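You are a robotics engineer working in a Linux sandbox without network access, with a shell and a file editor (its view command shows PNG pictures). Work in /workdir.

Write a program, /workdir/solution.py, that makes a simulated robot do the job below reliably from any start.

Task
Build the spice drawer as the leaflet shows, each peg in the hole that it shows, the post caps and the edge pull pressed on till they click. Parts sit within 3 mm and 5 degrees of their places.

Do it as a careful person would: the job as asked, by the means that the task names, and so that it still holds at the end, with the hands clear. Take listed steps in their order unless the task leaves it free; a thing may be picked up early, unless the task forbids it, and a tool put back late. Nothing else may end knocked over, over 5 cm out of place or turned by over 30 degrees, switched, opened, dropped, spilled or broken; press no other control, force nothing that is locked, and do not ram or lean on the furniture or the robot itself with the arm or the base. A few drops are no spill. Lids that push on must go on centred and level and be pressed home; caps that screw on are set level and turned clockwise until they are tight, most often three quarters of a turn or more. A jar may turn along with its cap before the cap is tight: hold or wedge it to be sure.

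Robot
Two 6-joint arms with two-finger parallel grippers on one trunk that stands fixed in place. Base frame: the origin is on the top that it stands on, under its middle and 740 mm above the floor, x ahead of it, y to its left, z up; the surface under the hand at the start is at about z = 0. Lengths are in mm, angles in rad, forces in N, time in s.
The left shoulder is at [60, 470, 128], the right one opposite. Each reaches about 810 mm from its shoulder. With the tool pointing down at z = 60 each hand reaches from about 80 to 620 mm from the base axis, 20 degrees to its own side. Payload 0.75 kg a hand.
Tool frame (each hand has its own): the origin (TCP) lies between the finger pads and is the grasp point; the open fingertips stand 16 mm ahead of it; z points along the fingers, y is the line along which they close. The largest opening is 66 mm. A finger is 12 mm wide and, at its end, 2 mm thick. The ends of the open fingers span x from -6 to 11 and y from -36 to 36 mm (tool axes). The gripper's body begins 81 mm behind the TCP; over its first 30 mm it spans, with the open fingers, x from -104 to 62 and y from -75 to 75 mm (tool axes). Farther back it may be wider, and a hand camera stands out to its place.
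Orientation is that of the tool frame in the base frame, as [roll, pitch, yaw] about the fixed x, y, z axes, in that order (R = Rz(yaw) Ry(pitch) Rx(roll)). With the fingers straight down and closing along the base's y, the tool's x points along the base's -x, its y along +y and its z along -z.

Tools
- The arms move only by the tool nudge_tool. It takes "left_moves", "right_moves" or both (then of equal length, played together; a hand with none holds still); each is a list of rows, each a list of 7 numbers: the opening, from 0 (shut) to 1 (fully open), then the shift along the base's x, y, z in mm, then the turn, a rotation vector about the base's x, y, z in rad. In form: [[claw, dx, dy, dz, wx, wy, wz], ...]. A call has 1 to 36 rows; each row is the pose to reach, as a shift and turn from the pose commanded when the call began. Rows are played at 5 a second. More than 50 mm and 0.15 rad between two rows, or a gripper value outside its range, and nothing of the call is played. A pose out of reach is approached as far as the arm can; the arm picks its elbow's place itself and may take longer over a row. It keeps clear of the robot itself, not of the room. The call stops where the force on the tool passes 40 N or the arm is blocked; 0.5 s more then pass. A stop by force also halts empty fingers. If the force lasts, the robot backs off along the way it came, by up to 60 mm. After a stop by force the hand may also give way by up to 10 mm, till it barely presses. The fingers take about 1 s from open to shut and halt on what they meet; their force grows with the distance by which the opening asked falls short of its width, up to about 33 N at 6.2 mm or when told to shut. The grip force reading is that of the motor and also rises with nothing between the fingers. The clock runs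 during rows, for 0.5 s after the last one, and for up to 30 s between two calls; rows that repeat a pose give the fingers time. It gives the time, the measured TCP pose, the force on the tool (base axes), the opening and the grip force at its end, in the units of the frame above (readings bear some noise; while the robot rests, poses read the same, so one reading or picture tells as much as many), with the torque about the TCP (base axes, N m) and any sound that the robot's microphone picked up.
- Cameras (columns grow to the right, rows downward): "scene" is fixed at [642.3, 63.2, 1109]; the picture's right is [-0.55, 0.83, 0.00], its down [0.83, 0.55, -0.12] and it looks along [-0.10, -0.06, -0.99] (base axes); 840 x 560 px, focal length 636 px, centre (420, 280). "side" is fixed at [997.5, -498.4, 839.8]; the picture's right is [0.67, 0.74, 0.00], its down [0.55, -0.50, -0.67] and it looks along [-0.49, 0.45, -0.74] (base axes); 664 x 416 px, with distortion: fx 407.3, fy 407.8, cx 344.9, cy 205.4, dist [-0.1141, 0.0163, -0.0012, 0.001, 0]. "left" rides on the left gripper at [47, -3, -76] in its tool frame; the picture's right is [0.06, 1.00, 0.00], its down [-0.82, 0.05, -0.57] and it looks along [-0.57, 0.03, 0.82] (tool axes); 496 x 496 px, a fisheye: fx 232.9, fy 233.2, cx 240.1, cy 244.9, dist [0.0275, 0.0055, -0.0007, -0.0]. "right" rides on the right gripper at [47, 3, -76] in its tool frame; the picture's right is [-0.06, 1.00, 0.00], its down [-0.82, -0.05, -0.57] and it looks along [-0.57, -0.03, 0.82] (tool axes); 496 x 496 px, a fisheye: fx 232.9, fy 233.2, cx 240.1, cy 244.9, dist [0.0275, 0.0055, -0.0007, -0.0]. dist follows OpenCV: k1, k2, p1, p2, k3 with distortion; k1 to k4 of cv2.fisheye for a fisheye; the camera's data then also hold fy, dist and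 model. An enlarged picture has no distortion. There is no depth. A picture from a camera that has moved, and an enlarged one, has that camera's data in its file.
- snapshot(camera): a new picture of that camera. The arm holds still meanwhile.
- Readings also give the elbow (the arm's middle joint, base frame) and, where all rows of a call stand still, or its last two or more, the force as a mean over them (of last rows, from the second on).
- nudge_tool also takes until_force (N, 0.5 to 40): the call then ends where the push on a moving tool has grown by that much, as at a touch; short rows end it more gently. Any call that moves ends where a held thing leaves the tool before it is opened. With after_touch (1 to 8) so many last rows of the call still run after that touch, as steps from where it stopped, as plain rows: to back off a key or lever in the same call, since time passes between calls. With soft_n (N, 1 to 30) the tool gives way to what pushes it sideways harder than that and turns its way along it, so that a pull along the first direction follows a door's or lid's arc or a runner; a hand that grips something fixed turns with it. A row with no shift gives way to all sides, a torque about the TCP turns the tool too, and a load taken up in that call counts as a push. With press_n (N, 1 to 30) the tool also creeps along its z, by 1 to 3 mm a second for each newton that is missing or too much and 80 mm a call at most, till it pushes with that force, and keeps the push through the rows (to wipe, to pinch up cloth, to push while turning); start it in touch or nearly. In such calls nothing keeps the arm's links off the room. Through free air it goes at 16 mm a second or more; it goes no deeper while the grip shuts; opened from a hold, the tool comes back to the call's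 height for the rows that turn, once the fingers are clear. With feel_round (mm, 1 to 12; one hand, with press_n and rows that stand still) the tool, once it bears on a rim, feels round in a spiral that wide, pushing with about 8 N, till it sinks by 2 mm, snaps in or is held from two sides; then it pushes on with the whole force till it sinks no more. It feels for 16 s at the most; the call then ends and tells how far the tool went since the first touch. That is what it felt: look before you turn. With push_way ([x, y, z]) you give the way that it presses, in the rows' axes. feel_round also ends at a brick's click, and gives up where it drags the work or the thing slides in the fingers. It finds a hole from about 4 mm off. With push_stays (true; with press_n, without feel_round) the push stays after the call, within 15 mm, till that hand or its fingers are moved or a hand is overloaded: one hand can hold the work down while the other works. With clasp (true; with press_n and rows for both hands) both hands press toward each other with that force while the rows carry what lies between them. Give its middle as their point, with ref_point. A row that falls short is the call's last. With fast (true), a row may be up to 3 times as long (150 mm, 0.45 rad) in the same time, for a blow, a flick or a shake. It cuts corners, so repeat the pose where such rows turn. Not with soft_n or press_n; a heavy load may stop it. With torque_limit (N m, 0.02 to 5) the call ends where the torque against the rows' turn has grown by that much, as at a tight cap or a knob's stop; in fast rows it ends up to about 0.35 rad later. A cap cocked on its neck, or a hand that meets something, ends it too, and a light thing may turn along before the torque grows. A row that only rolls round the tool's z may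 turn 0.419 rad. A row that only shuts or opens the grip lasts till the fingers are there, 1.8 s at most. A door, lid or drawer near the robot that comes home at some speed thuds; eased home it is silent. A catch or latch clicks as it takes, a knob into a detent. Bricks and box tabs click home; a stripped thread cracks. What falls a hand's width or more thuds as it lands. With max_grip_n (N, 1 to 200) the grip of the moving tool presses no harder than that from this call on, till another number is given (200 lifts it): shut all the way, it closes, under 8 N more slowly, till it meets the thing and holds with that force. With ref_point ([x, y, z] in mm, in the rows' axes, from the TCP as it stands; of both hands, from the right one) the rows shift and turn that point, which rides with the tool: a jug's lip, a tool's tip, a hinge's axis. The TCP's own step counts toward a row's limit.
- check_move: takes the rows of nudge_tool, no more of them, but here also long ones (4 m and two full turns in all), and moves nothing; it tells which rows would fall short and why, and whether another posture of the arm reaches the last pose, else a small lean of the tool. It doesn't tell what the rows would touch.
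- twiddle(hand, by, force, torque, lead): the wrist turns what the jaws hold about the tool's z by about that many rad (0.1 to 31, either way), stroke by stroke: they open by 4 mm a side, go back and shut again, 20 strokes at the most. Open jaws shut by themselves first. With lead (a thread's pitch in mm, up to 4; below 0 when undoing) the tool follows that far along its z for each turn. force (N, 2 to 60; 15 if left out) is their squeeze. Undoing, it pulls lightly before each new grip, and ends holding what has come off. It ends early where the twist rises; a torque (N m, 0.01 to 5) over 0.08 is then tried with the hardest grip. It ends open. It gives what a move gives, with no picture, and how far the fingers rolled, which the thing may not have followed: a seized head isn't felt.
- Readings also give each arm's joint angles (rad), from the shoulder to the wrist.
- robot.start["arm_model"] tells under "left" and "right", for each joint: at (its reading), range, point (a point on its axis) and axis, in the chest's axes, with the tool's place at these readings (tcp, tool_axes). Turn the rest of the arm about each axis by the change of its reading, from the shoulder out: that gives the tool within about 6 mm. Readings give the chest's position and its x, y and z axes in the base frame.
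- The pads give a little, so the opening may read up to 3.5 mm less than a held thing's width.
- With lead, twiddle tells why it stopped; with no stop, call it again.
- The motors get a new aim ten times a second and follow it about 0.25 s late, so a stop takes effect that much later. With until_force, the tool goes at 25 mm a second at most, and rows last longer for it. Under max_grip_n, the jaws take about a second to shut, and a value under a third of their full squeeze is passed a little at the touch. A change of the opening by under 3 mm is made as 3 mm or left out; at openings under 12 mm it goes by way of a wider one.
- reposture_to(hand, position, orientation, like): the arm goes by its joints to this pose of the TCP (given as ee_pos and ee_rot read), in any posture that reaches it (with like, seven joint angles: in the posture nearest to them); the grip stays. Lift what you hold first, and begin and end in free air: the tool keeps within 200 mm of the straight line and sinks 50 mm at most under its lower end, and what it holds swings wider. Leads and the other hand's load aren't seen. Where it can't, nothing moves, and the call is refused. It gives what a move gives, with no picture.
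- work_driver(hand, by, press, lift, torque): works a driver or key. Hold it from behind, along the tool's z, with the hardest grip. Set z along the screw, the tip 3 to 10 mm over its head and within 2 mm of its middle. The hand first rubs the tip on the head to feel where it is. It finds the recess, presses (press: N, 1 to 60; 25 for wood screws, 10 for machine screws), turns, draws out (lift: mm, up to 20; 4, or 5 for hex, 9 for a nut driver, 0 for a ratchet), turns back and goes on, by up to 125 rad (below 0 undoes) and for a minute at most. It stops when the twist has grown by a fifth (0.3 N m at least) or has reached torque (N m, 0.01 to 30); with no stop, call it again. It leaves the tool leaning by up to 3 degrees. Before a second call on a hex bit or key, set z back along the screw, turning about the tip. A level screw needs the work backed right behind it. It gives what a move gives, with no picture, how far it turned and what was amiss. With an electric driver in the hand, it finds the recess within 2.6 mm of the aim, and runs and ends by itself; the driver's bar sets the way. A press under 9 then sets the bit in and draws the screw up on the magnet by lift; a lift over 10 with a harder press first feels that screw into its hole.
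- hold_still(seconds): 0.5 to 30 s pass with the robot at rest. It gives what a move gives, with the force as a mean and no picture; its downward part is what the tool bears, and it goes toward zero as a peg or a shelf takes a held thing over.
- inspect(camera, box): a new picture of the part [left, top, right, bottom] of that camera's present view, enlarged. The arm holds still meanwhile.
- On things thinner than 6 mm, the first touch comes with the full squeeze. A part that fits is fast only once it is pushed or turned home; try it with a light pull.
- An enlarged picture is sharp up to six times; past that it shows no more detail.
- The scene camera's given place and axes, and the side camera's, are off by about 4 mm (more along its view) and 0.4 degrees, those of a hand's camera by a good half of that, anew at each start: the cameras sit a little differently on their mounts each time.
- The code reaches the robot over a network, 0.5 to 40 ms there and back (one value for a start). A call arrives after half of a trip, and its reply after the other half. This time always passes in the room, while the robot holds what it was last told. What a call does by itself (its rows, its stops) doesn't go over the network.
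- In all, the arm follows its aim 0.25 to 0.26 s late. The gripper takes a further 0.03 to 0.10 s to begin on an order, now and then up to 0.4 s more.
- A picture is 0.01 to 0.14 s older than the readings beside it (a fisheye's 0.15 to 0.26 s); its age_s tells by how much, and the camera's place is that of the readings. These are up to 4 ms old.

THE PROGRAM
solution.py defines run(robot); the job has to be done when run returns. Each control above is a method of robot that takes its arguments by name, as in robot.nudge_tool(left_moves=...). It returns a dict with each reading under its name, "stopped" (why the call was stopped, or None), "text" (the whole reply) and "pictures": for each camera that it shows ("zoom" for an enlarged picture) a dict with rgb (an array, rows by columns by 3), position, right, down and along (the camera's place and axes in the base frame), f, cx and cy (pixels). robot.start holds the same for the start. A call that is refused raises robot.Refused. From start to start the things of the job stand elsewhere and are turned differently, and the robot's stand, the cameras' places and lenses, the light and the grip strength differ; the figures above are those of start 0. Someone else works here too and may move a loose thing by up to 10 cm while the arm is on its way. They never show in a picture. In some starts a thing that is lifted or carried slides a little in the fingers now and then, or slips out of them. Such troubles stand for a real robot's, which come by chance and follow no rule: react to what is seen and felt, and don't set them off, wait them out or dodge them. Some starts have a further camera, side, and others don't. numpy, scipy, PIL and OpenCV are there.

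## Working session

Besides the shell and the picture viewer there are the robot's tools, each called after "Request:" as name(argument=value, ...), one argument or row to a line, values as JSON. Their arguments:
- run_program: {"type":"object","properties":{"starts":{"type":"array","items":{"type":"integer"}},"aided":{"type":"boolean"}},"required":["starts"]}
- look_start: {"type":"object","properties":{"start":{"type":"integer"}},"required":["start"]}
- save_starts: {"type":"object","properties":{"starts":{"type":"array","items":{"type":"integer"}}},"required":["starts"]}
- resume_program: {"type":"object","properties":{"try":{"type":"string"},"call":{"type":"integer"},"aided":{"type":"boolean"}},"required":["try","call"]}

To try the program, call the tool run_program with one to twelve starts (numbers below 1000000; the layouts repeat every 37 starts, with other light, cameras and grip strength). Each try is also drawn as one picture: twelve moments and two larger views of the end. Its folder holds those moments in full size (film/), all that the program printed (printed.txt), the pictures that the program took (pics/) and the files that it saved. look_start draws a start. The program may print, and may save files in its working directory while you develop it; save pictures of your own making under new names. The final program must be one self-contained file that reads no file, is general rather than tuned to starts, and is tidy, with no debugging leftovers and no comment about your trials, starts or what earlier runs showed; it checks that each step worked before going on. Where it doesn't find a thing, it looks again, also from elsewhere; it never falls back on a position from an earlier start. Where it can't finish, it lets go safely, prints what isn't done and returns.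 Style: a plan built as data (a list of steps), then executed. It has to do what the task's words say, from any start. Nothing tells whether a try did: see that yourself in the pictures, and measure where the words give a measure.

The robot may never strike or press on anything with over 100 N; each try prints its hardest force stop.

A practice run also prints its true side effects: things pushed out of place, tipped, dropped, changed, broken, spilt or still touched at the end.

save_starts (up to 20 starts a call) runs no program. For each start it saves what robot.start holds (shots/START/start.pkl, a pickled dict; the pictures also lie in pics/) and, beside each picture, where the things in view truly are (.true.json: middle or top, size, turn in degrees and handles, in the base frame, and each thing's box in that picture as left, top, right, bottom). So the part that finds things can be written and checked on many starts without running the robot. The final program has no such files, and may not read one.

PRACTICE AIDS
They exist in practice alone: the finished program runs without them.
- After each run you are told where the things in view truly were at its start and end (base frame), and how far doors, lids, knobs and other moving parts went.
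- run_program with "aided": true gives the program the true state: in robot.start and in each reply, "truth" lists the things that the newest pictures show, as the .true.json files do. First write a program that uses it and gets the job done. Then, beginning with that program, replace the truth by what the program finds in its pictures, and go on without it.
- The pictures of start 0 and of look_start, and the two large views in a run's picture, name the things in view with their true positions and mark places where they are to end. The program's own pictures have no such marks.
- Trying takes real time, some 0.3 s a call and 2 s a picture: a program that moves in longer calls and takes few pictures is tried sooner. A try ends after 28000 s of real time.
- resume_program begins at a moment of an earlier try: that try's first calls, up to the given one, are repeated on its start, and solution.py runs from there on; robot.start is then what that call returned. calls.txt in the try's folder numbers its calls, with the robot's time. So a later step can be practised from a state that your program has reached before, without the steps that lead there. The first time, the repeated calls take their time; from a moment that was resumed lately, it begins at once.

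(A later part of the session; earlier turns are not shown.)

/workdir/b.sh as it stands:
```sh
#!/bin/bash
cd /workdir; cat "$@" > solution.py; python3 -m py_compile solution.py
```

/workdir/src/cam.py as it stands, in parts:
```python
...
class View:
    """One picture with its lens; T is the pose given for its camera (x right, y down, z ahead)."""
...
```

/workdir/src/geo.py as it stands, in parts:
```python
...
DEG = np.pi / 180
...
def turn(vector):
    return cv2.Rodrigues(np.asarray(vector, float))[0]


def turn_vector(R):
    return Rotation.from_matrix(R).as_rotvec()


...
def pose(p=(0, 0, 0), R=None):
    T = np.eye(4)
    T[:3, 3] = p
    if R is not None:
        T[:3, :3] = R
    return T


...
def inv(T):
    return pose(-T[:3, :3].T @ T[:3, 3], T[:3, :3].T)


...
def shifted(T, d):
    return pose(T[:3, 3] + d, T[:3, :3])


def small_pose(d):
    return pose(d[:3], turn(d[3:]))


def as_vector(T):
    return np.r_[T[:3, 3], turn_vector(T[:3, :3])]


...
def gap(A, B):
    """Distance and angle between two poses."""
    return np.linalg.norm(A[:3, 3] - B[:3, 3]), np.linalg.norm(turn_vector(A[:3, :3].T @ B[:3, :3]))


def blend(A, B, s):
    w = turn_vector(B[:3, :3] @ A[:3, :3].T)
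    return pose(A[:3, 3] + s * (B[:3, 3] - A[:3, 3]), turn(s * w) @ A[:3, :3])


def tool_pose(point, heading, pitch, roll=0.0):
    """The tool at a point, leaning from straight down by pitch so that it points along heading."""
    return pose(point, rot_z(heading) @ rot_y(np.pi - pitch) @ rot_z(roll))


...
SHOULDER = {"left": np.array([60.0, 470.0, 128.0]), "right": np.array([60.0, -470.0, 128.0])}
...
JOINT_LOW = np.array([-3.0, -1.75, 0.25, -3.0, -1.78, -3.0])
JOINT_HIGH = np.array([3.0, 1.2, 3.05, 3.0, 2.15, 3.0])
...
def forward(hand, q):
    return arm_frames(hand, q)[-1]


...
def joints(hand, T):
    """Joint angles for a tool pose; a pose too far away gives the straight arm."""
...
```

```bash
cd /workdir; cat > src/arm.py <<'E'


# ---------------------------------------------------------------- the arms

class Link:
    """The robot's controls, with the latest readings."""

    def __init__(self, robot):
        self.robot, self.now = robot, dict(robot.start)

    def call(self, name, **arguments):
        reply = getattr(self.robot, name)(**arguments)
        self.now.update(reply)
        return reply

    def picture(self, camera, box=None):
        if box is None:
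            return View(self.robot.snapshot(camera=camera)["pictures"][camera])
        return View(self.robot.inspect(camera=camera, box=[int(round(b)) for b in box])["pictures"]["zoom"])


class Arm:
    """One arm. Poses given to it are true ones: it learns how its readings err, and allows for its joints' friction."""

    ERROR_SPREAD = np.r_[np.array([1.5, 1.0, 1.0, 3, 3, 4]) * DEG, 6, 6, 3, 2.0, 2.0, 2.5, np.full(3, 0.25 * DEG)]
    FINE = np.array([0.4, 0.4, 0.6, 1.5, 1.0, 2.0]) * 1e-3

    def __init__(self, link, hand):
        self.link, self.hand = link, hand
        self.mount = inv(self.read_pose()) @ View(link.now["pictures"][hand]).T
        self.error, self.sightings = np.zeros(15), []
        self.aim, self.claw = self.q, 1.0
        self.sag, self.friction = np.zeros(6), np.array([4, 13, 9, 8, 8, 8]) * 1e-3
        self.stopped, self.sound = None, ""

    def reading(self, name):
        return self.link.now[f"{self.hand}_{name}"]

    def read_pose(self):
        return pose(self.reading("ee_pos"), Rotation.from_euler("xyz", self.reading("ee_rot")).as_matrix())

    @property
    def q(self):
        return joints(self.hand, self.read_pose())

    @property
    def width(self):
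        return self.reading("width")

    def tool_at(self, q, error=None):
        error = self.error if error is None else error
        return shifted(forward(self.hand, q + error[:6]), error[6:9])

    def camera_in_tool(self, error=None):
        return self.mount @ small_pose((self.error if error is None else error)[9:])

    @property
    def tool(self):
        return self.tool_at(self.q)

    @property
    def camera(self):
        return self.tool @ self.camera_in_tool()

    def joints_for(self, T):
        return joints(self.hand, shifted(T, -self.error[6:9])) - self.error[:6]

    def learn(self, camera, spread):
        """Takes in where the camera was seen to be, and fits the errors of the readings anew."""
        floor = np.diag(np.r_[0.5, 0.5, 0.5, np.full(3, 0.12 * DEG)] ** 2)
        self.sightings.append((self.q, inv(camera), np.linalg.cholesky(np.linalg.inv(spread + floor)).T))
        self.sightings = self.sightings[:8] + self.sightings[8:][-16:]

        def misses(error):
            mount = self.camera_in_tool(error)
            return np.array([W @ as_vector(back @ self.tool_at(q, error) @ mount) for q, back, W in self.sightings])

        for _ in range(2):
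            r = misses(self.error)
            J = np.stack([(misses(self.error + d) - r) * 1e3 for d in np.diag(self.ERROR_SPREAD * 1e-3)], -1)
            w = 1 / (1 + (r ** 2).sum(1) / 20) if len(r) > 4 else np.ones(len(r))
            H = np.einsum("n,nij,nik->jk", w, J, J) + np.eye(15)
            g = np.einsum("n,nij,ni->j", w, J, r) + self.error / self.ERROR_SPREAD
            self.error = self.error - np.linalg.solve(H, g) * self.ERROR_SPREAD

    def rows(self, aims, claws):
        start = forward(self.hand, self.aim)
        poses = [forward(self.hand, q) for q in aims]
        return [[float(v) for v in (claw, *(T[:3, 3] - start[:3, 3]), *turn_vector(T[:3, :3] @ start[:3, :3].T))]
                for T, claw in zip(poses, claws)]

    def play(self, aims, claw=None, **options):
        """Sends joint aims, one a row; says whether they were played to the end."""
        self.claw = self.claw if claw is None else claw
        self.sound = ""
        for i in range(0, len(aims), 36):
            part = aims[i:i + 36]
            reply = self.link.call("nudge_tool", **{self.hand + "_moves": self.rows(part, [self.claw] * len(part))}, **options)
            self.stopped = reply["stopped"]
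            self.sound += reply["text"]
            self.aim = self.q - self.sag if self.stopped else part[-1]
            if self.stopped:
                return False
        return True

    def track(self, poses, speed):
        """Joint angles along straight lines through the poses, a row apart."""
        path, T = [], self.tool
        for goal in poses:
            distance, angle = gap(T, goal)
            count = int(max(1, np.ceil(distance / speed), np.ceil(angle / min(0.12, speed / 150))))
            path += [self.joints_for(blend(T, goal, (i + 1) / count)) for i in range(count)]
            T = goal
        return path

    def follow(self, path, rest=2, relax=True, **options):
        """Leads each joint along the path by as much as its friction holds it back."""
        before, aims = self.q, []
        last, lead = before, self.aim + self.sag - before
        for q in path:
            moving = np.abs(q - last) > self.FINE
            lead = np.where(moving, np.sign(q - last) * self.friction, np.clip(lead, -self.friction / 2, self.friction / 2))
            last = np.where(moving, q, last)
            aims.append(self.reachable(last + lead - self.sag))
        aims += [aims[-1]] * rest
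        pushed = aims[-1]
        if relax:
            aims.append(self.reachable(pushed - 0.8 * lead))
        done = self.play(aims, **options)
        if done:
            self.sag = self.sag + np.where(np.abs(lead) >= self.friction, self.q - (pushed + self.sag - lead), 0)
        return done

    @staticmethod
    def reachable(q):
        return np.clip(q, JOINT_LOW, JOINT_HIGH)

    def go(self, *poses, speed=35, **options):
        return self.follow(self.track(poses, speed), **options)
E
cat > exp/e2.py <<'E'
np.set_printoptions(precision=1, suppress=True, linewidth=170)
def run(robot):
    L=Link(robot); A={h:Arm(L,h) for h in SHOULDER}; rng=np.random.default_rng(1)
    out=open('log.txt','w')
    def P(*a): print(*a,file=out)
    A['right'].go(tool_pose((300,-400,250),0,0.2)); a=A['left']
    T=tool_pose((520,60,150),-.8,.78); a.go(tool_pose((450,200,220),-.6,.6),T)
    q0=a.aim.copy()
    for amp in (.03,):
      for s in (1,-1,1,-1):
        a.play([q0+s*amp]); P('step',s,1000*(a.q-a.aim))
        for k in range(4): a.play([a.aim]); P('     ',1000*(a.q-a.aim))
    a.play([q0-.03]*4)
    for k in range(24):
        a.play([q0-.03+.003*(k+1)]*2); P('ramp',1000*(a.aim-q0),1000*(a.q-q0))
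    for k in range(24):
        a.play([q0+.042-.003*(k+1)]*2); P('ramp',1000*(a.aim-q0),1000*(a.q-q0))
    for k in range(10):
        G=T@small_pose(rng.normal(0,1,6)*np.r_[1,1,1,.005,.005,.005]*(2 if k%2 else 8))
        for it in range(4):
            a.go(G); P(k,it,'err',a.tool[:3,3]-G[:3,3],'dq',1000*(a.q-a.joints_for(G)),'sag',1000*a.sag)
E
./b.sh src/geo.py src/cam.py src/arm.py exp/e2.py
```

```text
(no output)
```

Request:
run_program(
  starts=[2],
)

```text
start 2: the program crashed; ended at 11 s after 8 calls; force stops 0; side effects: none; picture: runs/006_start2/film.png
truly, at the start (base frame, mm): drawer bottom middle [504.0, 0.0, 11.0], turned 94.0 degrees; corner post middle [410.0, 194.0, 52.0], turned 90.0 degrees; corner post middle [410.0, 248.0, 52.0], turned 90.0 degrees; corner post middle [410.0, 302.0, 52.0], turned 90.0 degrees; corner post middle [410.0, 356.0, 52.0], turned 90.0 degrees; jar peg middle [666.0, 59.0, 34.0], turned -40.0 degrees; jar peg middle [480.0, 248.0, 41.0], turned 90.0 degrees; jar peg middle [480.0, 302.0, 41.0], turned 90.0 degrees; jar peg middle [258.0, 272.0, 34.0], turned -9.0 degrees; short divider middle [625.0, -410.0, 36.0], turned 90.0 degrees; short divider middle [625.0, -260.0, 36.0], turned 90.0 degrees; long divider middle [572.0, -335.0, 36.0], turned 90.0 degrees; plain side panel middle [525.0, -335.0, 44.0], turned 90.0 degrees; ribbed side panel middle [477.0, -335.0, 44.0], turned 90.0 degrees; back panel middle [427.0, -335.0, 44.0], turned 90.0 degrees; oak front panel middle [372.0, -335.0, 44.0], turned 90.0 degrees
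truly, at the end (base frame, mm): drawer bottom middle [504.0, 0.0, 11.0], turned 94.0 degrees; corner post middle [410.0, 194.0, 52.0], turned 90.0 degrees; corner post middle [410.0, 248.0, 52.0], turned 90.0 degrees; corner post middle [410.0, 302.0, 52.0], turned 90.0 degrees; corner post middle [410.0, 356.0, 52.0], turned 90.0 degrees; jar peg middle [666.0, 59.0, 34.0], turned -40.0 degrees; jar peg middle [480.0, 248.0, 41.0], turned 90.0 degrees; jar peg middle [480.0, 302.0, 41.0], turned 90.0 degrees; jar peg middle [258.0, 272.0, 34.0], turned -9.0 degrees; short divider middle [625.0, -410.0, 36.0], turned 90.0 degrees; short divider middle [625.0, -260.0, 36.0], turned 90.0 degrees; long divider middle [572.0, -335.0, 36.0], turned 90.0 degrees; plain side panel middle [525.0, -335.0, 44.0], turned 90.0 degrees; ribbed side panel middle [477.0, -335.0, 44.0], turned 90.0 degrees; back panel middle [427.0, -335.0, 44.0], turned 90.0 degrees; oak front panel middle [372.0, -335.0, 44.0], turned 90.0 degrees
Traceback (most recent call last):
  File "solution.py", line 365, in run
    a.play([q0+s*amp]); P('step',s,1000*(a.q-a.aim))
    ~~~~~~^^^^^^^^^^^^
  File "solution.py", line 313, in play
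    reply = self.link.call("nudge_tool", **{self.hand + "_moves": self.rows(part, [self.claw] * len(part))}, **options)
  File "solution.py", line 227, in call
    reply = getattr(self.robot, name)(**arguments)
Refused: row 1 steps farther than a row can; nothing moved
```

```bash
cd /workdir; cat runs/006_start2/log.txt
```

```text
step 1 [ -3.7   3.4   1.7 -26.9 -16.5  15.6]
      [ -2.7   4.8   1.6 -28.8 -15.7  21.2]
      [ -3.    5.3   0.6 -26.2 -13.4  17.9]
      [ -2.9   5.4   1.5 -26.6 -14.3  18.5]
      [ -3.2   4.8   3.1 -26.3 -15.5  18. ]
```

```bash
cd /workdir; python3 - <<'E'
s=open('src/arm.py').read()
s=s.replace('''        self.sound = ""
        for i in range(0, len(aims), 36):''','''        self.sound, last, fine = "", self.aim, []
        for q in aims:
            distance, angle = gap(forward(self.hand, last), forward(self.hand, q))
            count = int(max(distance / 45, angle / 0.135)) + 1
            fine += [last + (q - last) * (i + 1) / count for i in range(count)]
            last = q
        aims = fine
        for i in range(0, len(aims), 36):''')
open('src/arm.py','w').write(s)
E
./b.sh src/geo.py src/cam.py src/arm.py exp/e2.py
```

```text
(no output)
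```

Request:
run_program(
  starts=[2],
)

```text
start 2: the program ran to its end; ended at 123 s after 111 calls; force stops 0; side effects: none; picture: runs/007_start2/film.png
truly, at the start (base frame, mm): drawer bottom middle [504.0, 0.0, 11.0], turned 94.0 degrees; corner post middle [410.0, 194.0, 52.0], turned 90.0 degrees; corner post middle [410.0, 248.0, 52.0], turned 90.0 degrees; corner post middle [410.0, 302.0, 52.0], turned 90.0 degrees; corner post middle [410.0, 356.0, 52.0], turned 90.0 degrees; jar peg middle [666.0, 59.0, 34.0], turned -40.0 degrees; jar peg middle [480.0, 248.0, 41.0], turned 90.0 degrees; jar peg middle [480.0, 302.0, 41.0], turned 90.0 degrees; jar peg middle [258.0, 272.0, 34.0], turned -9.0 degrees; short divider middle [625.0, -410.0, 36.0], turned 90.0 degrees; short divider middle [625.0, -260.0, 36.0], turned 90.0 degrees; long divider middle [572.0, -335.0, 36.0], turned 90.0 degrees; plain side panel middle [525.0, -335.0, 44.0], turned 90.0 degrees; ribbed side panel middle [477.0, -335.0, 44.0], turned 90.0 degrees; back panel middle [427.0, -335.0, 44.0], turned 90.0 degrees; oak front panel middle [372.0, -335.0, 44.0], turned 90.0 degrees
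truly, at the end (base frame, mm): drawer bottom middle [504.0, 0.0, 11.0], turned 94.0 degrees; corner post middle [410.0, 194.0, 52.0], turned 90.0 degrees; corner post middle [410.0, 248.0, 52.0], turned 90.0 degrees; corner post middle [410.0, 302.0, 52.0], turned 90.0 degrees; corner post middle [410.0, 356.0, 52.0], turned 90.0 degrees; jar peg middle [666.0, 59.0, 34.0], turned -40.0 degrees; jar peg middle [480.0, 248.0, 41.0], turned 90.0 degrees; jar peg middle [480.0, 302.0, 41.0], turned 90.0 degrees; jar peg middle [258.0, 272.0, 34.0], turned -9.0 degrees; short divider middle [625.0, -410.0, 36.0], turned 90.0 degrees; short divider middle [625.0, -260.0, 36.0], turned 90.0 degrees; long divider middle [572.0, -335.0, 36.0], turned 90.0 degrees; plain side panel middle [525.0, -335.0, 44.0], turned 90.0 degrees; ribbed side panel middle [477.0, -335.0, 44.0], turned 90.0 degrees; back panel middle [427.0, -335.0, 44.0], turned 90.0 degrees; oak front panel middle [372.0, -335.0, 44.0], turned 90.0 degrees
```

```bash
cd /workdir; cat runs/007_start2/log.txt
```

```text
step 1 [ -5.7   2.3   2.4 -17.4 -15.    4.4]
      [ -4.8   2.7   3.8 -18.  -14.9   5.8]
      [ -4.9   3.4   3.2 -17.6 -14.    5.5]
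      [ -4.5   3.4   4.4 -18.2 -15.1   6.3]
      [ -4.4   3.4   5.1 -18.5 -15.7   6.7]
step -1 [  5.6  34.5  19.7 -24.4  -9.8  30.3]
      [  6.2  33.5  20.1 -29.7 -10.9  33.5]
      [  6.1  33.3  18.7 -28.9  -9.4  32.5]
      [  5.9  33.2  17.6 -28.6  -9.2  32.1]
      [  5.9  33.3  15.8 -28.   -7.5  31.4]
step 1 [  5.6  -9.9  19.8 -30.7 -17.2  27.9]
      [  5.7  -8.8  21.7 -27.6 -17.5  26.4]
      [  5.8  -9.1  22.8 -27.8 -18.3  26.7]
      [  5.8  -8.7  23.3 -28.  -19.2  26.9]
      [  5.5  -7.6  21.2 -26.5 -16.3  25.5]
step -1 [  8.7  22.8  28.5 -27.   -2.4  36.2]
      [  9.9  22.9  27.3 -35.5  -1.4  43.7]
      [  9.9  22.7  26.7 -35.6  -1.7  43.8]
      [  9.2  22.4  25.2 -33.8  -0.   41.6]
      [  9.3  21.6  26.1 -34.9  -2.1  42.8]
ramp [-27. -27. -27. -27. -27. -27.] [-20.4  -9.2  -4.  -66.9 -41.1  15.4]
ramp [-24. -24. -24. -24. -24. -24.] [-21.4 -10.7  -3.  -40.4 -36.7  -7.1]
ramp [-21. -21. -21. -21. -21. -21.] [-20.   -9.9  -5.8 -50.6 -29.5   5.2]
ramp [-18. -18. -18. -18. -18. -18.] [-18.   -9.1  -6.4 -47.  -24.7   6.4]
ramp [-15. -15. -15. -15. -15. -15.] [-14.7  -8.9  -6.  -52.1 -24.4  20.7]
ramp [-12. -12. -12. -12. -12. -12.] [-13.1  -9.3  -4.2 -38.3 -19.7  16.4]
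ramp [-9. -9. -9. -9. -9. -9.] [-13.3  -9.1  -1.9 -26.4  -9.    7. ]
ramp [-6. -6. -6. -6. -6. -6.] [ -8.   -9.8   4.  -27.3 -14.1  11.9]
ramp [-3. -3. -3. -3. -3. -3.] [ -2.6  -9.3   8.2 -36.1 -12.8  26.4]
ramp [0. 0. 0. 0. 0. 0.] [ -2.   -7.    9.7 -14.8  -9.5  15.5]
ramp [3. 3. 3. 3. 3. 3.] [  2.3  -3.8  16.6 -23.9  -9.7  29.2]
ramp [6. 6. 6. 6. 6. 6.] [  4.7   0.1  24.7 -17.  -12.4  29.5]
ramp [9. 9. 9. 9. 9. 9.] [  8.7   4.4  23.6 -10.3  -0.   29.8]
ramp [12. 12. 12. 12. 12. 12.] [ 10.6   9.7  22.4 -12.7   8.4  35.9]
ramp [15. 15. 15. 15. 15. 15.] [ 14.8   9.9  22.7 -10.    7.4  39.7]
ramp [18. 18. 18. 18. 18. 18.] [18.4 16.  26.3 -8.7  9.7 43.6]
ramp [21. 21. 21. 21. 21. 21.] [ 21.3  16.5  27.  -13.4  12.9  53.8]
ramp [24. 24. 24. 24. 24. 24.] [20.7 23.  28.7  5.8 20.6 41.7]
ramp [27. 27. 27. 27. 27. 27.] [25.5 23.1 36.9  1.2 20.8 51.7]
ramp [30. 30. 30. 30. 30. 30.] [28.4 26.1 38.9 -0.9 23.  57.7]
ramp [33. 33. 33. 33. 33. 33.] [29.5 29.6 39.4 18.3 26.6 47.6]
ramp [36. 36. 36. 36. 36. 36.] [36.2 33.5 41.7 11.8 27.9 60.6]
ramp [39. 39. 39. 39. 39. 39.] [38.7 33.5 48.7 18.1 28.1 59.6]
ramp [42. 42. 42. 42. 42. 42.] [42.  34.6 53.7 20.7 29.5 63.2]
ramp [39. 39. 39. 39. 39. 39.] [42.8 36.3 54.1 12.3 33.7 68.9]
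ramp [36. 36. 36. 36. 36. 36.] [42.1 36.5 54.1 11.1 27.6 66. ]
ramp [33. 33. 33. 33. 33. 33.] [43.  36.8 52.8 -1.  28.5 68.9]
ramp [30. 30. 30. 30. 30. 30.] [39.6 36.  54.3  8.2 22.6 58.3]
ramp [27. 27. 27. 27. 27. 27.] [36.7 36.8 47.4  1.6 26.7 60.3]
ramp [24. 24. 24. 24. 24. 24.] [32.  37.  44.7  3.5 22.  51.5]
ramp [21. 21. 21. 21. 21. 21.] [26.1 35.8 40.   5.5 18.9 37.5]
ramp [18. 18. 18. 18. 18. 18.] [26.  35.8 39.7  2.7 15.5 38.2]
ramp [15. 15. 15. 15. 15. 15.] [19.2 36.  37.8  3.9  7.  27.9]
ramp [12. 12. 12. 12. 12. 12.] [17.9 35.5 33.5  2.   4.  26.5]
ramp [9. 9. 9. 9. 9. 9.] [ 17.6  32.3  31.3 -15.2   0.2  30.8]
ramp [6. 6. 6. 6. 6. 6.] [ 15.8  31.3  31.6 -22.   -2.5  33.8]
ramp [3. 3. 3. 3. 3. 3.] [ 11.   24.6  26.4 -16.7  -4.3  26.3]
ramp [0. 0. 0. 0. 0. 0.] [  7.9  23.9  21.  -24.   -5.5  23.3]
ramp [-3. -3. -3. -3. -3. -3.] [  6.3  21.6  17.  -20.1  -7.8  15.4]
ramp [-6. -6. -6. -6. -6. -6.] [  2.5  21.1  11.6 -21.6  -4.8  12.1]
ramp [-9. -9. -9. -9. -9. -9.] [ -1.   15.2  13.  -28.2 -11.   10.2]
ramp [-12. -12. -12. -12. -12. -12.] [ -4.1  13.4   9.9 -31.  -15.1   6.7]
ramp [-15. -15. -15. -15. -15. -15.] [ -5.5   6.7  10.5 -46.3 -26.9  17.2]
ramp [-18. -18. -18. -18. -18. -18.] [-13.7   6.5   3.2 -27.7 -25.4  -5.3]
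ramp [-21. -21. -21. -21. -21. -21.] [-13.3   4.8  -0.9 -37.5 -24.1  -4.9]
ramp [-24. -24. -24. -24. -24. -24.] [-17.5   1.8  -7.  -37.4 -25.3  -9.5]
ramp [-27. -27. -27. -27. -27. -27.] [-17.9  -0.6 -10.3 -53.1 -25.6  -0.2]
ramp [-30. -30. -30. -30. -30. -30.] [-21.   -4.3 -10.  -58.1 -42.7  -3.5]
0 0 err [1.7 5.5 0.5] dq [ 8.2 -4.7  1.3  2.4 13.6 -2.2] sag [  8.7  16.4   1.4 -20.    4.5  20.8]
0 1 err [-1.2 -3.4  3.5] dq [ -3.4  -5.3   4.8 -12.  -16.7   8.4] sag [  5.3  11.1   6.2 -32.  -12.2  29.2]
0 2 err [-0.4  2.7 -0.2] dq [  0.3  -4.7   5.2  14.4   6.1 -12.3] sag [  5.6   6.4  11.4 -17.6  -6.2  16.9]
0 3 err [ 0.1 -1.  -0.6] dq [  0.1   0.3   4.6  -7.3 -11.5   7.7] sag [  5.6   6.7  16.  -24.9 -17.7  24.6]
1 0 err [-2.  -2.1 -1.7] dq [-3.4  3.1 -1.4 -6.8  3.8  4.1] sag [  2.2   9.8  14.6 -31.6 -13.9  28.8]
1 1 err [-0.3  0.1 -0.7] dq [-1.1  0.8 -0.6  6.   3.  -9.6] sag [  1.1  10.6  14.  -25.6 -10.9  19.2]
1 2 err [-0.3 -0.6  0.4] dq [ 0.2 -0.4  0.5 -8.1 -1.6  9.9] sag [  1.3  10.2  14.  -33.7 -12.6  29.1]
1 3 err [-0.6  2.  -2.2] dq [ 1.1  0.8 -0.1  7.3 12.5 -1.1] sag [  1.3  11.   14.  -26.4  -0.   28. ]
2 0 err [ 2.4 -0.4  0.2] dq [  1.1   3.2  -1.3   1.6 -12.2  -2.1] sag [  2.4  14.2  12.7 -24.9 -12.2  25.8]
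2 1 err [-1.5  1.  -0.5] dq [-0.1 -2.6  2.   1.   8.7 -4.2] sag [  2.3  11.6  14.7 -23.9  -3.5  21.7]
2 2 err [2.1 0.4 0.7] dq [ 0.6  1.5 -2.4 10.4 -6.  -0.5] sag [  2.3  13.2  12.3 -23.9  -9.5  21.2]
2 3 err [ 0.2  0.3 -0.4] dq [ 0.8  0.3  0.7 -1.9 -0.7 -0.6] sag [  3.1  13.5  13.1 -25.7 -10.2  21.2]
3 0 err [0.8 0.8 2.4] dq [ 0.1 -3.6 -0.3  9.4 -1.  -3.4] sag [  3.3   9.9  12.7 -16.4 -11.3  17.8]
3 1 err [-0.5 -0.6  1.5] dq [-0.4 -1.8 -1.3 -5.3  1.6  5.2] sag [  3.3   8.1  12.7 -21.6  -9.7  23. ]
3 2 err [-1.9  1.8 -3.3] dq [ 0.3 -2.6 11.3 -0.7  0.4 -1.7] sag [  3.3   5.5  24.1 -22.4  -9.3  21.3]
3 3 err [-0.3 -0.  -0.3] dq [-0.2  0.7 -1.6 -0.3  4.  -3.1] sag [  3.3   6.2  22.5 -22.4  -9.3  21.3]
4 0 err [-0.3 -0.7 -0. ] dq [-1.1  1.6 -3.2 -0.2  3.  -2.4] sag [  2.1   7.8  19.3 -22.5  -6.3  18.8]
4 1 err [ 1.  -1.3  1.8] dq [ 0.3  1.5 -4.8 -4.6 -4.3  6.9] sag [  2.5   9.3  14.5 -22.5 -10.5  25.8]
4 2 err [1.  1.1 0.3] dq [  0.5   1.1  -4.3   9.9   6.3 -14.4] sag [  2.5  10.4  10.2 -12.6  -4.2  11.4]
4 3 err [-0.2 -1.6  1.5] dq [  1.    0.3  -2.9 -17.   -2.3  15.5] sag [  3.4  10.8   7.2 -29.6  -6.6  26.9]
5 0 err [ 1.5  4.1 -0.6] dq [ 5.8 -4.9  9.7  4.  -4.7  2.7] sag [  9.2   5.8  17.  -25.6 -11.2  29.6]
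5 1 err [-2.6 -0.6 -2.8] dq [-2.2  0.6  4.7 -6.7  4.  -5.4] sag [  7.    6.4  21.7 -32.3  -7.3  24.1]
5 2 err [3.9 0.2 3.8] dq [ 1.4  0.8 -8.5 16.1 -6.7 -1.9] sag [  8.4   7.1  13.1 -16.2 -13.9  22.2]
5 3 err [-4.2 -2.1 -1.1] dq [ -4.5  -0.3  -1.2 -11.4  14.6   1.3] sag [  4.    6.8  11.9 -27.7   0.7  22.2]
6 0 err [-0.7 -2.1  0.1] dq [-4.8  1.3  0.3  8.3 -7.4 -4.9] sag [ -0.8   8.1  12.2 -19.4  -6.7  17.3]
6 1 err [ 1.4  1.5 -0.7] dq [  5.1   0.8   1.6 -13.5  -2.   11.1] sag [  4.2   8.9  12.2 -32.9  -8.7  28.4]
6 2 err [-0.1  1.3 -1.5] dq [ -0.2   0.5   0.6  12.2   5.8 -14.5] sag [  4.    9.5  12.8 -20.6  -2.9  13.8]
6 3 err [-0.1 -1.7  1.9] dq [  0.8  -1.3   1.5 -24.2  -9.9  29.5] sag [  4.    8.2  12.8 -44.8 -12.8  43.3]
7 0 err [ 2.6  3.6 -0.9] dq [  4.    2.   -4.1  21.    9.2 -14.8] sag [  8.   10.1   8.7 -23.8  -3.6  28.5]
7 1 err [-3.2 -2.1 -1.5] dq [ -6.4  -2.8  11.1   0.1 -10.8  -3.6] sag [  1.6   7.4  19.7 -23.7 -14.4  24.9]
7 2 err [ 0.7  2.8 -0.6] dq [ 4.8  1.  -6.   0.2 18.9  2.7] sag [  6.4   8.4  13.7 -23.7   4.4  27.6]
7 3 err [ 2.1 -0.9  2.1] dq [  0.7  -0.7   2.6  -2.2 -19.3  -2.5] sag [  7.2   7.7  16.3 -23.7 -14.9  25.1]
8 0 err [-1.1  1.3 -1.6] dq [ -1.6   0.4  -1.   12.7  12.9 -11.9] sag [  5.6   8.1  15.3 -11.   -2.   13.2]
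8 1 err [-0.8 -2.3  0.8] dq [ -2.1  -0.1   0.9 -10.2  -7.4   5.4] sag [  3.5   8.1  16.2 -21.2  -9.4  18.6]
8 2 err [0.5 0.3 0.1] dq [ 0.9  0.8 -2.   0.1  2.   0.3] sag [  4.4   8.1  14.2 -21.1  -7.3  18.9]
8 3 err [ 0.1 -0.2  0.4] dq [-0.   0.6 -2.7 -0.6  3.   2.4] sag [  4.4   8.7  11.5 -21.1  -4.4  18.9]
9 0 err [ 0.3 -0.8 -1.1] dq [ 0.4  2.6  1.2 -8.3 -6.7  7.9] sag [  4.8  11.2  12.7 -29.4 -11.1  26.7]
9 1 err [-0.3  0.4  2.2] dq [-0.1 -5.1  2.3  1.7 -0.9 -0.3] sag [  4.8   6.2  15.  -27.7 -12.   26.4]
9 2 err [ 0.6  0.9 -2.1] dq [ -0.2   3.8  -2.7  13.7   5.4 -14.1] sag [  4.8   9.9  12.3 -14.  -12.   26.4]
9 3 err [-1.6 -1.5 -2.2] dq [ -0.3   2.7   2.  -21.   -0.6   7.2] sag [  4.8  12.7  14.3 -34.9 -12.5  33.7]
```

```bash
cd /workdir; cat > exp/e2.py <<'E'
np.set_printoptions(precision=1, suppress=True, linewidth=170)
def run(robot):
    L=Link(robot); A={h:Arm(L,h) for h in SHOULDER}; rng=np.random.default_rng(1)
    out=open('log.txt','w')
    def P(*a): print(*a,file=out)
    A['right'].go(tool_pose((300,-400,250),0,0.2)); a=A['left']
    T=tool_pose((520,60,150),-.8,.78); a.go(tool_pose((450,200,220),-.6,.6),T)
    def J(): return np.array(a.reading('joint angles'))[[0,1,3,4,5,6]]*[-1,1,1,-1,1,-1]
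    q0=J(); M0=a.read_pose()
    def show(t): M=a.read_pose(); P(t,np.round(1000*(J()-q0)).astype(int),M[:3,3]-M0[:3,3],1000*turn_vector(M[:3,:3]@M0[:3,:3].T))
    def raw(rows): L.call('nudge_tool',left_moves=[[1.0]+[float(x) for x in r] for r in rows])
    z=np.zeros(6)
    for k in range(4): raw([z]); show('zero')
    for k in range(10): raw([[0,0,-.02,0,0,0]]); show('tiny')
    raw([[0,0,-2*(i+1),0,0,0] for i in range(10)]); show('down20')
    for k in range(16): raw([[0,0,-.3,0,0,0]]); show('z-.3')
    for k in range(4):
        raw([[0,0,2*(i+1),0,0,0] for i in range(15)]); show('up30')
        raw([[0,0,-2*(i+1),0,0,0] for i in range(15)]); show('down30')
    for k in range(12): raw([[0,0,0,0,0,.002]]); show('wz+2')
    for k in range(12): raw([[.5,.5,0,0,0,0]]); show('tan')
E
./b.sh src/geo.py src/cam.py src/arm.py exp/e2.py
```

```text
(no output)
```

Request:
run_program(
  starts=[2],
)

```text
start 2: the program ran to its end; ended at 78 s after 65 calls; force stops 0; side effects: none; picture: runs/008_start2/film.png
truly, at the start (base frame, mm): drawer bottom middle [504.0, 0.0, 11.0], turned 94.0 degrees; corner post middle [410.0, 194.0, 52.0], turned 90.0 degrees; corner post middle [410.0, 248.0, 52.0], turned 90.0 degrees; corner post middle [410.0, 302.0, 52.0], turned 90.0 degrees; corner post middle [410.0, 356.0, 52.0], turned 90.0 degrees; jar peg middle [666.0, 59.0, 34.0], turned -40.0 degrees; jar peg middle [480.0, 248.0, 41.0], turned 90.0 degrees; jar peg middle [480.0, 302.0, 41.0], turned 90.0 degrees; jar peg middle [258.0, 272.0, 34.0], turned -9.0 degrees; short divider middle [625.0, -410.0, 36.0], turned 90.0 degrees; short divider middle [625.0, -260.0, 36.0], turned 90.0 degrees; long divider middle [572.0, -335.0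, 36.0], turned 90.0 degrees; plain side panel middle [525.0, -335.0, 44.0], turned 90.0 degrees; ribbed side panel middle [477.0, -335.0, 44.0], turned 90.0 degrees; back panel middle [427.0, -335.0, 44.0], turned 90.0 degrees; oak front panel middle [372.0, -335.0, 44.0], turned 90.0 degrees
truly, at the end (base frame, mm): drawer bottom middle [504.0, 0.0, 11.0], turned 94.0 degrees; corner post middle [410.0, 194.0, 52.0], turned 90.0 degrees; corner post middle [410.0, 248.0, 52.0], turned 90.0 degrees; corner post middle [410.0, 302.0, 52.0], turned 90.0 degrees; corner post middle [410.0, 356.0, 52.0], turned 90.0 degrees; jar peg middle [666.0, 59.0, 34.0], turned -40.0 degrees; jar peg middle [480.0, 248.0, 41.0], turned 90.0 degrees; jar peg middle [480.0, 302.0, 41.0], turned 90.0 degrees; jar peg middle [258.0, 272.0, 34.0], turned -9.0 degrees; short divider middle [625.0, -410.0, 36.0], turned 90.0 degrees; short divider middle [625.0, -260.0, 36.0], turned 90.0 degrees; long divider middle [572.0, -335.0, 36.0], turned 90.0 degrees; plain side panel middle [525.0, -335.0, 44.0], turned 90.0 degrees; ribbed side panel middle [477.0, -335.0, 44.0], turned 90.0 degrees; back panel middle [427.0, -335.0, 44.0], turned 90.0 degrees; oak front panel middle [372.0, -335.0, 44.0], turned 90.0 degrees
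```

```bash
cd /workdir; cat runs/008_start2/log.txt
```

```text
zero [ 0  0  2 -2  0  0] [-0.1  0.1 -0.1] [ 1.4  1.4 -0. ]
zero [ 0  0  2 -2  0  0] [-0.1  0.1 -0.2] [ 1.4  1.4 -0. ]
zero [ 0  0  2 -2  0  0] [-0.2  0.2 -0.2] [ 1.4  1.4 -0. ]
zero [ 0  0  2 -2  0  0] [-0.2  0.2 -0.3] [ 1.4  1.4 -0. ]
tiny [ 0  0  3 -2  0  0] [-0.3  0.3 -0.3] [ 1.4  1.4 -0. ]
tiny [ 0  0  3 -2 -2  0] [-0.3  0.3 -0.4] [ 1.4  1.4 -0. ]
tiny [ 0  0  3 -2 -2  0] [-0.4  0.4 -0.4] [ 1.4  1.4 -0. ]
tiny [ 0  0  3 -2 -2  0] [-0.4  0.4 -0.5] [ 1.4  1.4 -0. ]
tiny [ 0  0  3 -2 -2  0] [-0.5  0.5 -0.5] [ 1.4  1.4 -0. ]
tiny [ 0 -2  3 -2 -2  0] [-0.5  0.5 -0.5] [ 1.4  1.4 -0. ]
tiny [ 0 -2  5 -2 -2  1] [-0.3  0.5 -0.4] [ 1.4  1.4 -0. ]
tiny [ 0 -2  5 -2 -2  1] [-0.4  0.6 -0.4] [ 1.4  1.4 -0. ]
tiny [ 0 -2  5 -2 -2  1] [-0.4  0.6 -0.4] [ 1.4  1.4 -0. ]
tiny [ 0 -2  5 -2 -2  1] [-0.4  0.6 -0.4] [ 1.4  1.4 -0. ]
down20 [  2   0  42 -23 -56  24] [-1.1  0.6 -9.1] [-10.8 -10.4  -2. ]
z-.3 [  2   0  42 -23 -56  24] [-1.1  0.7 -9.4] [-10.8 -10.4  -2. ]
z-.3 [  2   1  42 -23 -58  24] [-1.   0.6 -9.6] [-10.8 -10.4  -2. ]
z-.3 [  2   1  42 -23 -58  24] [-0.9  0.5 -9.9] [-10.8 -10.4  -2. ]
z-.3 [  2   1  47 -25 -61  26] [ -1.9   1.2 -11.6] [-10.1  -9.7  -2. ]
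z-.3 [  2   1  47 -25 -63  28] [ -1.7   1.1 -11.6] [-10.8 -10.4  -2. ]
z-.3 [  2   1  49 -25 -63  28] [ -1.8   1.2 -11.9] [-9.4 -9.  -2. ]
z-.3 [  2   1  52 -26 -66  28] [ -2.1   1.8 -13.7] [-8.6 -8.3 -2. ]
z-.3 [  2   1  54 -26 -66  29] [ -2.2   1.9 -13.9] [-8.6 -8.3 -2. ]
z-.3 [  2   1  54 -26 -66  29] [ -2.2   1.9 -14.1] [-8.6 -8.3 -2. ]
z-.3 [  2   1  54 -26 -66  29] [ -2.2   1.9 -14.2] [-8.6 -8.3 -2. ]
z-.3 [  2   1  54 -26 -66  29] [ -2.2   2.  -14.4] [-7.2 -6.9 -2. ]
z-.3 [  2   1  54 -28 -66  29] [ -2.2   2.  -14.5] [-7.2 -6.9 -2. ]
z-.3 [  2   1  54 -28 -66  31] [ -2.2   2.  -14.7] [-7.2 -6.9 -2. ]
z-.3 [  2   1  54 -28 -70  31] [ -1.9   1.9 -14.5] [ -9.1 -10.7  -0.6]
z-.3 [  2   3  56 -28 -70  31] [ -1.9   1.9 -14.7] [ -9.1 -10.7  -0.6]
z-.3 [  2   3  56 -28 -70  31] [ -2.    2.  -14.9] [ -9.1 -10.7  -0.6]
up30 [ 2 -4 23 -5  5  8] [-4.4  3.8 -7.8] [17.  18.4 -3.4]
down30 [  2   8  45 -25 -66  21] [ -0.5   1.  -14.6] [-12.5  -7.2   3.5]
up30 [ 2 -4 19 -2 11  0] [-3.9  4.  -6.5] [15.6 21.2 -1.1]
down30 [  2   3  54 -26 -70  22] [ -1.7   2.3 -14.6] [-11.1  -5.8   3.5]
up30 [ 2  1 16 -5  9  5] [-3.4  3.6 -8.6] [16.9 21.4 -2.4]
down30 [  2   1  50 -25 -64  21] [ -1.2   2.  -12.5] [-12.5  -7.2   5.5]
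up30 [ 2  0 16 -5 11  5] [-3.4  3.6 -7.9] [16.9 21.4 -2.4]
down30 [  4   1  50 -26 -66  22] [ -1.1   1.8 -13.2] [-12.5  -7.2   2.5]
wz+2 [  4   3  52 -26 -66  22] [ -1.1   1.9 -13.4] [-12.5  -7.2   2.5]
wz+2 [  4   5  52 -26 -68  22] [ -1.1   2.1 -14.7] [-11.1  -5.8   5.5]
wz+2 [  4   5  52 -26 -68  22] [ -1.2   2.2 -14.9] [-11.1  -5.8   5.5]
wz+2 [  4   5  52  -5 -68   1] [  0.    3.5 -15.5] [-5.7 -5.6 12. ]
wz+2 [  2   5  52  -2 -68  -2] [  0.2   3.7 -15.7] [-4.2 -7.1 14.1]
wz+2 [  2   5  52  -2 -68  -2] [  0.1   3.7 -15.9] [-4.2 -7.1 14.1]
wz+2 [  2   5  52  -2 -68  -2] [ -0.1   4.  -16.2] [-3.5 -6.4 14.1]
wz+2 [  2   5  52  -2 -68  -2] [ -0.2   4.  -16.3] [-3.5 -6.4 14.1]
wz+2 [  2   5  56  10 -78 -19] [  1.5   4.  -16.1] [ -9.7 -11.6  23.4]
wz+2 [  2   5  56  10 -80 -19] [  1.6   3.9 -16.1] [ -9.7 -11.6  23.4]
wz+2 [  2   7  56  10 -80 -19] [  1.5   3.9 -16.4] [ -9.7 -11.6  23.4]
wz+2 [  0   7  56  14 -80 -25] [  1.    3.5 -16.6] [ -9.  -10.9  24.4]
tan [  0   7  57  14 -80 -25] [  0.9   3.7 -16.8] [ -9.  -10.9  24.4]
tan [  0   7  57   9 -80 -21] [  0.5   3.5 -17.3] [-10.2  -8.1  22.6]
tan [  0   7  59   9 -80 -21] [  0.3   3.5 -17.3] [-10.2  -8.1  22.6]
tan [  0   7  59   7 -80 -18] [  0.1   3.3 -17.4] [-11.   -8.8  20.6]
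tan [  0   7  59   2 -80 -13] [ -0.1   3.  -17.5] [-11.   -8.8  18.6]
tan [  0   7  59   2 -80 -11] [ -0.1   3.1 -17.6] [-11.   -8.8  18.6]
tan [  2   7  59  -2 -80  -7] [  0.4   3.7 -17.7] [-11.   -8.8  18.6]
tan [  4   7  59  -4 -80  -6] [  0.8   4.4 -17.7] [-11.   -8.8  18.6]
tan [  7   7  59 -11 -78   3] [  2.1   5.8 -18.1] [-9.5 -7.4 19.6]
tan [  9   7  59 -11 -78   3] [  2.1   5.9 -18.2] [-9.5 -7.4 19.6]
tan [ 11   7  59 -14 -78   8] [  2.5   6.3 -18.2] [-9.5 -7.4 19.6]
tan [ 11   7  59 -14 -78   8] [  2.5   6.5 -18.7] [-9.1 -5.  18.2]
```

```bash
cd /workdir; cat > exp/e2.py <<'E'
np.set_printoptions(precision=1, suppress=True, linewidth=170)
def run(robot):
    L=Link(robot); A={h:Arm(L,h) for h in SHOULDER}; rng=np.random.default_rng(1)
    out=open('log.txt','w')
    def P(*a): print(*a,file=out)
    A['right'].go(tool_pose((300,-400,250),0,0.2)); a=A['left']
    T=tool_pose((520,60,150),-.8,.78); a.go(tool_pose((450,200,220),-.6,.6),T)
    def J(): return np.array(a.reading('joint angles'))[[0,1,3,4,5,6]]*[-1,1,1,-1,1,-1]
    q0=a.aim.copy(); e=np.eye(6)[1]
    for name,amp,n in (('none',0,2),('d6x4',.006,2),('d6x8',.006,4),('d3x8',.003,4)):
        E=[]
        for s in (1,-1):
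            R=[]
            for k in range(16):
                q=q0+s*.002*(k-8)*np.array([1,0,1,1,1,1])
                a.play([q]+[q+amp*e,q-amp*e]*n+[q]); R.append(1000*(J()-q))
            R=np.array(R[6:]); P(name,s,'mean',R.mean(0),'sd',R.std(0))
    R=[]
    for k in range(12):
        q=q0+.002*(k-8)*np.array([1,0,1,1,1,1]); T=forward('left',q)
        try:
            r=L.call('reposture_to',hand='left',position=T[:3,3].tolist(),orientation=Rotation.from_matrix(T[:3,:3]).as_euler('xyz').tolist())
            P('rep',r['time'],1000*(J()-q))
        except Exception as x: P(x)
E
./b.sh src/geo.py src/cam.py src/arm.py exp/e2.py
```

```text
(no output)
```

Request:
run_program(
  starts=[2],
)

```text
start 2: the program ran to its end; ended at 290 s after 142 calls; force stops 0; side effects: none; picture: runs/009_start2/film.png
truly, at the start (base frame, mm): drawer bottom middle [504.0, 0.0, 11.0], turned 94.0 degrees; corner post middle [410.0, 194.0, 52.0], turned 90.0 degrees; corner post middle [410.0, 248.0, 52.0], turned 90.0 degrees; corner post middle [410.0, 302.0, 52.0], turned 90.0 degrees; corner post middle [410.0, 356.0, 52.0], turned 90.0 degrees; jar peg middle [666.0, 59.0, 34.0], turned -40.0 degrees; jar peg middle [480.0, 248.0, 41.0], turned 90.0 degrees; jar peg middle [480.0, 302.0, 41.0], turned 90.0 degrees; jar peg middle [258.0, 272.0, 34.0], turned -9.0 degrees; short divider middle [625.0, -410.0, 36.0], turned 90.0 degrees; short divider middle [625.0, -260.0, 36.0], turned 90.0 degrees; long divider middle [572.0, -335.0, 36.0], turned 90.0 degrees; plain side panel middle [525.0, -335.0, 44.0], turned 90.0 degrees; ribbed side panel middle [477.0, -335.0, 44.0], turned 90.0 degrees; back panel middle [427.0, -335.0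, 44.0], turned 90.0 degrees; oak front panel middle [372.0, -335.0, 44.0], turned 90.0 degrees
truly, at the end (base frame, mm): drawer bottom middle [504.0, 0.0, 11.0], turned 94.0 degrees; corner post middle [410.0, 194.0, 52.0], turned 90.0 degrees; corner post middle [410.0, 248.0, 52.0], turned 90.0 degrees; corner post middle [410.0, 302.0, 52.0], turned 90.0 degrees; corner post middle [410.0, 356.0, 52.0], turned 90.0 degrees; jar peg middle [666.0, 59.0, 34.0], turned -40.0 degrees; jar peg middle [480.0, 248.0, 41.0], turned 90.0 degrees; jar peg middle [480.0, 302.0, 41.0], turned 90.0 degrees; jar peg middle [258.0, 272.0, 34.0], turned -9.0 degrees; short divider middle [625.0, -410.0, 36.0], turned 90.0 degrees; short divider middle [625.0, -260.0, 36.0], turned 90.0 degrees; long divider middle [572.0, -335.0, 36.0], turned 90.0 degrees; plain side panel middle [525.0, -335.0, 44.0], turned 90.0 degrees; ribbed side panel middle [477.0, -335.0, 44.0], turned 90.0 degrees; back panel middle [427.0, -335.0, 44.0], turned 90.0 degrees; oak front panel middle [372.0, -335.0, 44.0], turned 90.0 degrees
```

```bash
cd /workdir; cat runs/009_start2/log.txt
```

```text
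none 1 mean [ -0.2  15.6   9.9 -27.3  -7.8  25.4] sd [1.1 1.3 2.4 4.7 2.9 3.9]
none -1 mean [  7.6  11.   22.  -22.   -3.5  26.7] sd [0.6 1.  2.7 5.6 2.9 5.5]
d6x4 1 mean [ -0.    8.   11.3 -22.6  -6.   23.9] sd [1.2 0.  1.2 4.7 3.2 3.8]
d6x4 -1 mean [  6.4   6.   18.7 -23.1  -4.2  25.3] sd [1.  0.  1.4 4.8 3.4 5.3]
d6x8 1 mean [ -0.1   6.   14.2 -23.2  -3.9  24. ] sd [0.6 0.  3.4 4.  2.4 3. ]
d6x8 -1 mean [  6.2   6.   16.6 -22.   -5.4  22.9] sd [1.4 0.  2.  3.4 3.8 3.3]
d3x8 1 mean [ -0.3   5.6  13.2 -23.4  -5.4  24.2] sd [0.9 0.5 2.8 5.3 3.9 4.7]
d3x8 -1 mean [  6.5   6.   19.6 -22.6  -6.5  24.1] sd [1.1 0.  2.3 5.1 4.  5. ]
rep 281.8 [ 6.6  6.  24.2 -8.1 -1.8 11.4]
rep 282.5 [ 2.6  8.  20.2  4.9  1.2 -3.6]
rep 283.2 [ 0.6  8.  18.2  1.9 -0.8 -5.6]
rep 284.0 [-1.4 10.  16.2  2.9  4.2 -1.6]
rep 284.7 [-3.4 10.  12.2  0.9  4.2 -5.6]
rep 285.4 [-5.4 10.  10.2  0.9  0.2 -4.6]
rep 286.2 [-4.4 10.   8.2 -3.1  4.2  2.4]
rep 286.9 [-2.4 10.   6.2 -8.1  2.2  7.4]
rep 287.6 [-4.4 10.   6.2 -2.1  3.2  2.4]
rep 288.4 [-3.4 10.   4.2 -7.1  1.2  6.4]
rep 289.1 [-3.4 10.   5.2 -4.1  4.2  1.4]
rep 289.9 [-3.4 10.   3.2 -9.1  4.2  6.4]
```

```bash
cd /workdir; cat > exp/e2.py <<'E'
import pickle
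def run(robot):
    L=Link(robot); A={h:Arm(L,h) for h in SHOULDER}; rng=np.random.default_rng(1)
    A['right'].go(tool_pose((300,-400,250),0,0.2)); a=A['left']
    T=tool_pose((520,60,150),-.8,.78); a.go(tool_pose((450,200,220),-.6,.6),T)
    def J(): return np.array(a.reading('joint angles'))[[0,1,3,4,5,6]]*[-1,1,1,-1,1,-1]
    R=[]
    for ax in (3,4,5,0):
        L.call('reposture_to',hand='left',position=T[:3,3].tolist(),orientation=Rotation.from_matrix(T[:3,:3]).as_euler('xyz').tolist())
        d=np.zeros(6); d[ax]=.001 if ax>2 else .2
        for k in range(40):
            L.call('nudge_tool',left_moves=[[1.0]+d.tolist()])
            D=d*(k+1); R.append((ax,pose(T[:3,3]+D[:3],turn(D[3:])@T[:3,:3]),J(),a.read_pose(),a.reading('wrist_force'),a.reading('torque')))
    pickle.dump(R,open('data.pkl','wb'))
E
./b.sh src/geo.py src/cam.py src/arm.py exp/e2.py
```

```text
(no output)
```

Request:
run_program(
  starts=[2],
)

```text
start 2: the program ran to its end; ended at 128 s after 166 calls; force stops 0; side effects: none; picture: runs/010_start2/film.png
truly, at the start (base frame, mm): drawer bottom middle [504.0, 0.0, 11.0], turned 94.0 degrees; corner post middle [410.0, 194.0, 52.0], turned 90.0 degrees; corner post middle [410.0, 248.0, 52.0], turned 90.0 degrees; corner post middle [410.0, 302.0, 52.0], turned 90.0 degrees; corner post middle [410.0, 356.0, 52.0], turned 90.0 degrees; jar peg middle [666.0, 59.0, 34.0], turned -40.0 degrees; jar peg middle [480.0, 248.0, 41.0], turned 90.0 degrees; jar peg middle [480.0, 302.0, 41.0], turned 90.0 degrees; jar peg middle [258.0, 272.0, 34.0], turned -9.0 degrees; short divider middle [625.0, -410.0, 36.0], turned 90.0 degrees; short divider middle [625.0, -260.0, 36.0], turned 90.0 degrees;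 long divider middle [572.0, -335.0, 36.0], turned 90.0 degrees; plain side panel middle [525.0, -335.0, 44.0], turned 90.0 degrees; ribbed side panel middle [477.0, -335.0, 44.0], turned 90.0 degrees; back panel middle [427.0, -335.0, 44.0], turned 90.0 degrees; oak front panel middle [372.0, -335.0, 44.0], turned 90.0 degrees
truly, at the end (base frame, mm): drawer bottom middle [504.0, 0.0, 11.0], turned 94.0 degrees; corner post middle [410.0, 194.0, 52.0], turned 90.0 degrees; corner post middle [410.0, 248.0, 52.0], turned 90.0 degrees; corner post middle [410.0, 302.0, 52.0], turned 90.0 degrees; corner post middle [410.0, 356.0, 52.0], turned 90.0 degrees; jar peg middle [666.0, 59.0, 34.0], turned -40.0 degrees; jar peg middle [480.0, 248.0, 41.0], turned 90.0 degrees; jar peg middle [480.0, 302.0, 41.0], turned 90.0 degrees; jar peg middle [258.0, 272.0, 34.0], turned -9.0 degrees; short divider middle [625.0, -410.0, 36.0], turned 90.0 degrees; short divider middle [625.0, -260.0, 36.0], turned 90.0 degrees; long divider middle [572.0, -335.0, 36.0], turned 90.0 degrees; plain side panel middle [525.0, -335.0, 44.0], turned 90.0 degrees; ribbed side panel middle [477.0, -335.0, 44.0], turned 90.0 degrees; back panel middle [427.0, -335.0, 44.0], turned 90.0 degrees; oak front panel middle [372.0, -335.0, 44.0], turned 90.0 degrees
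```

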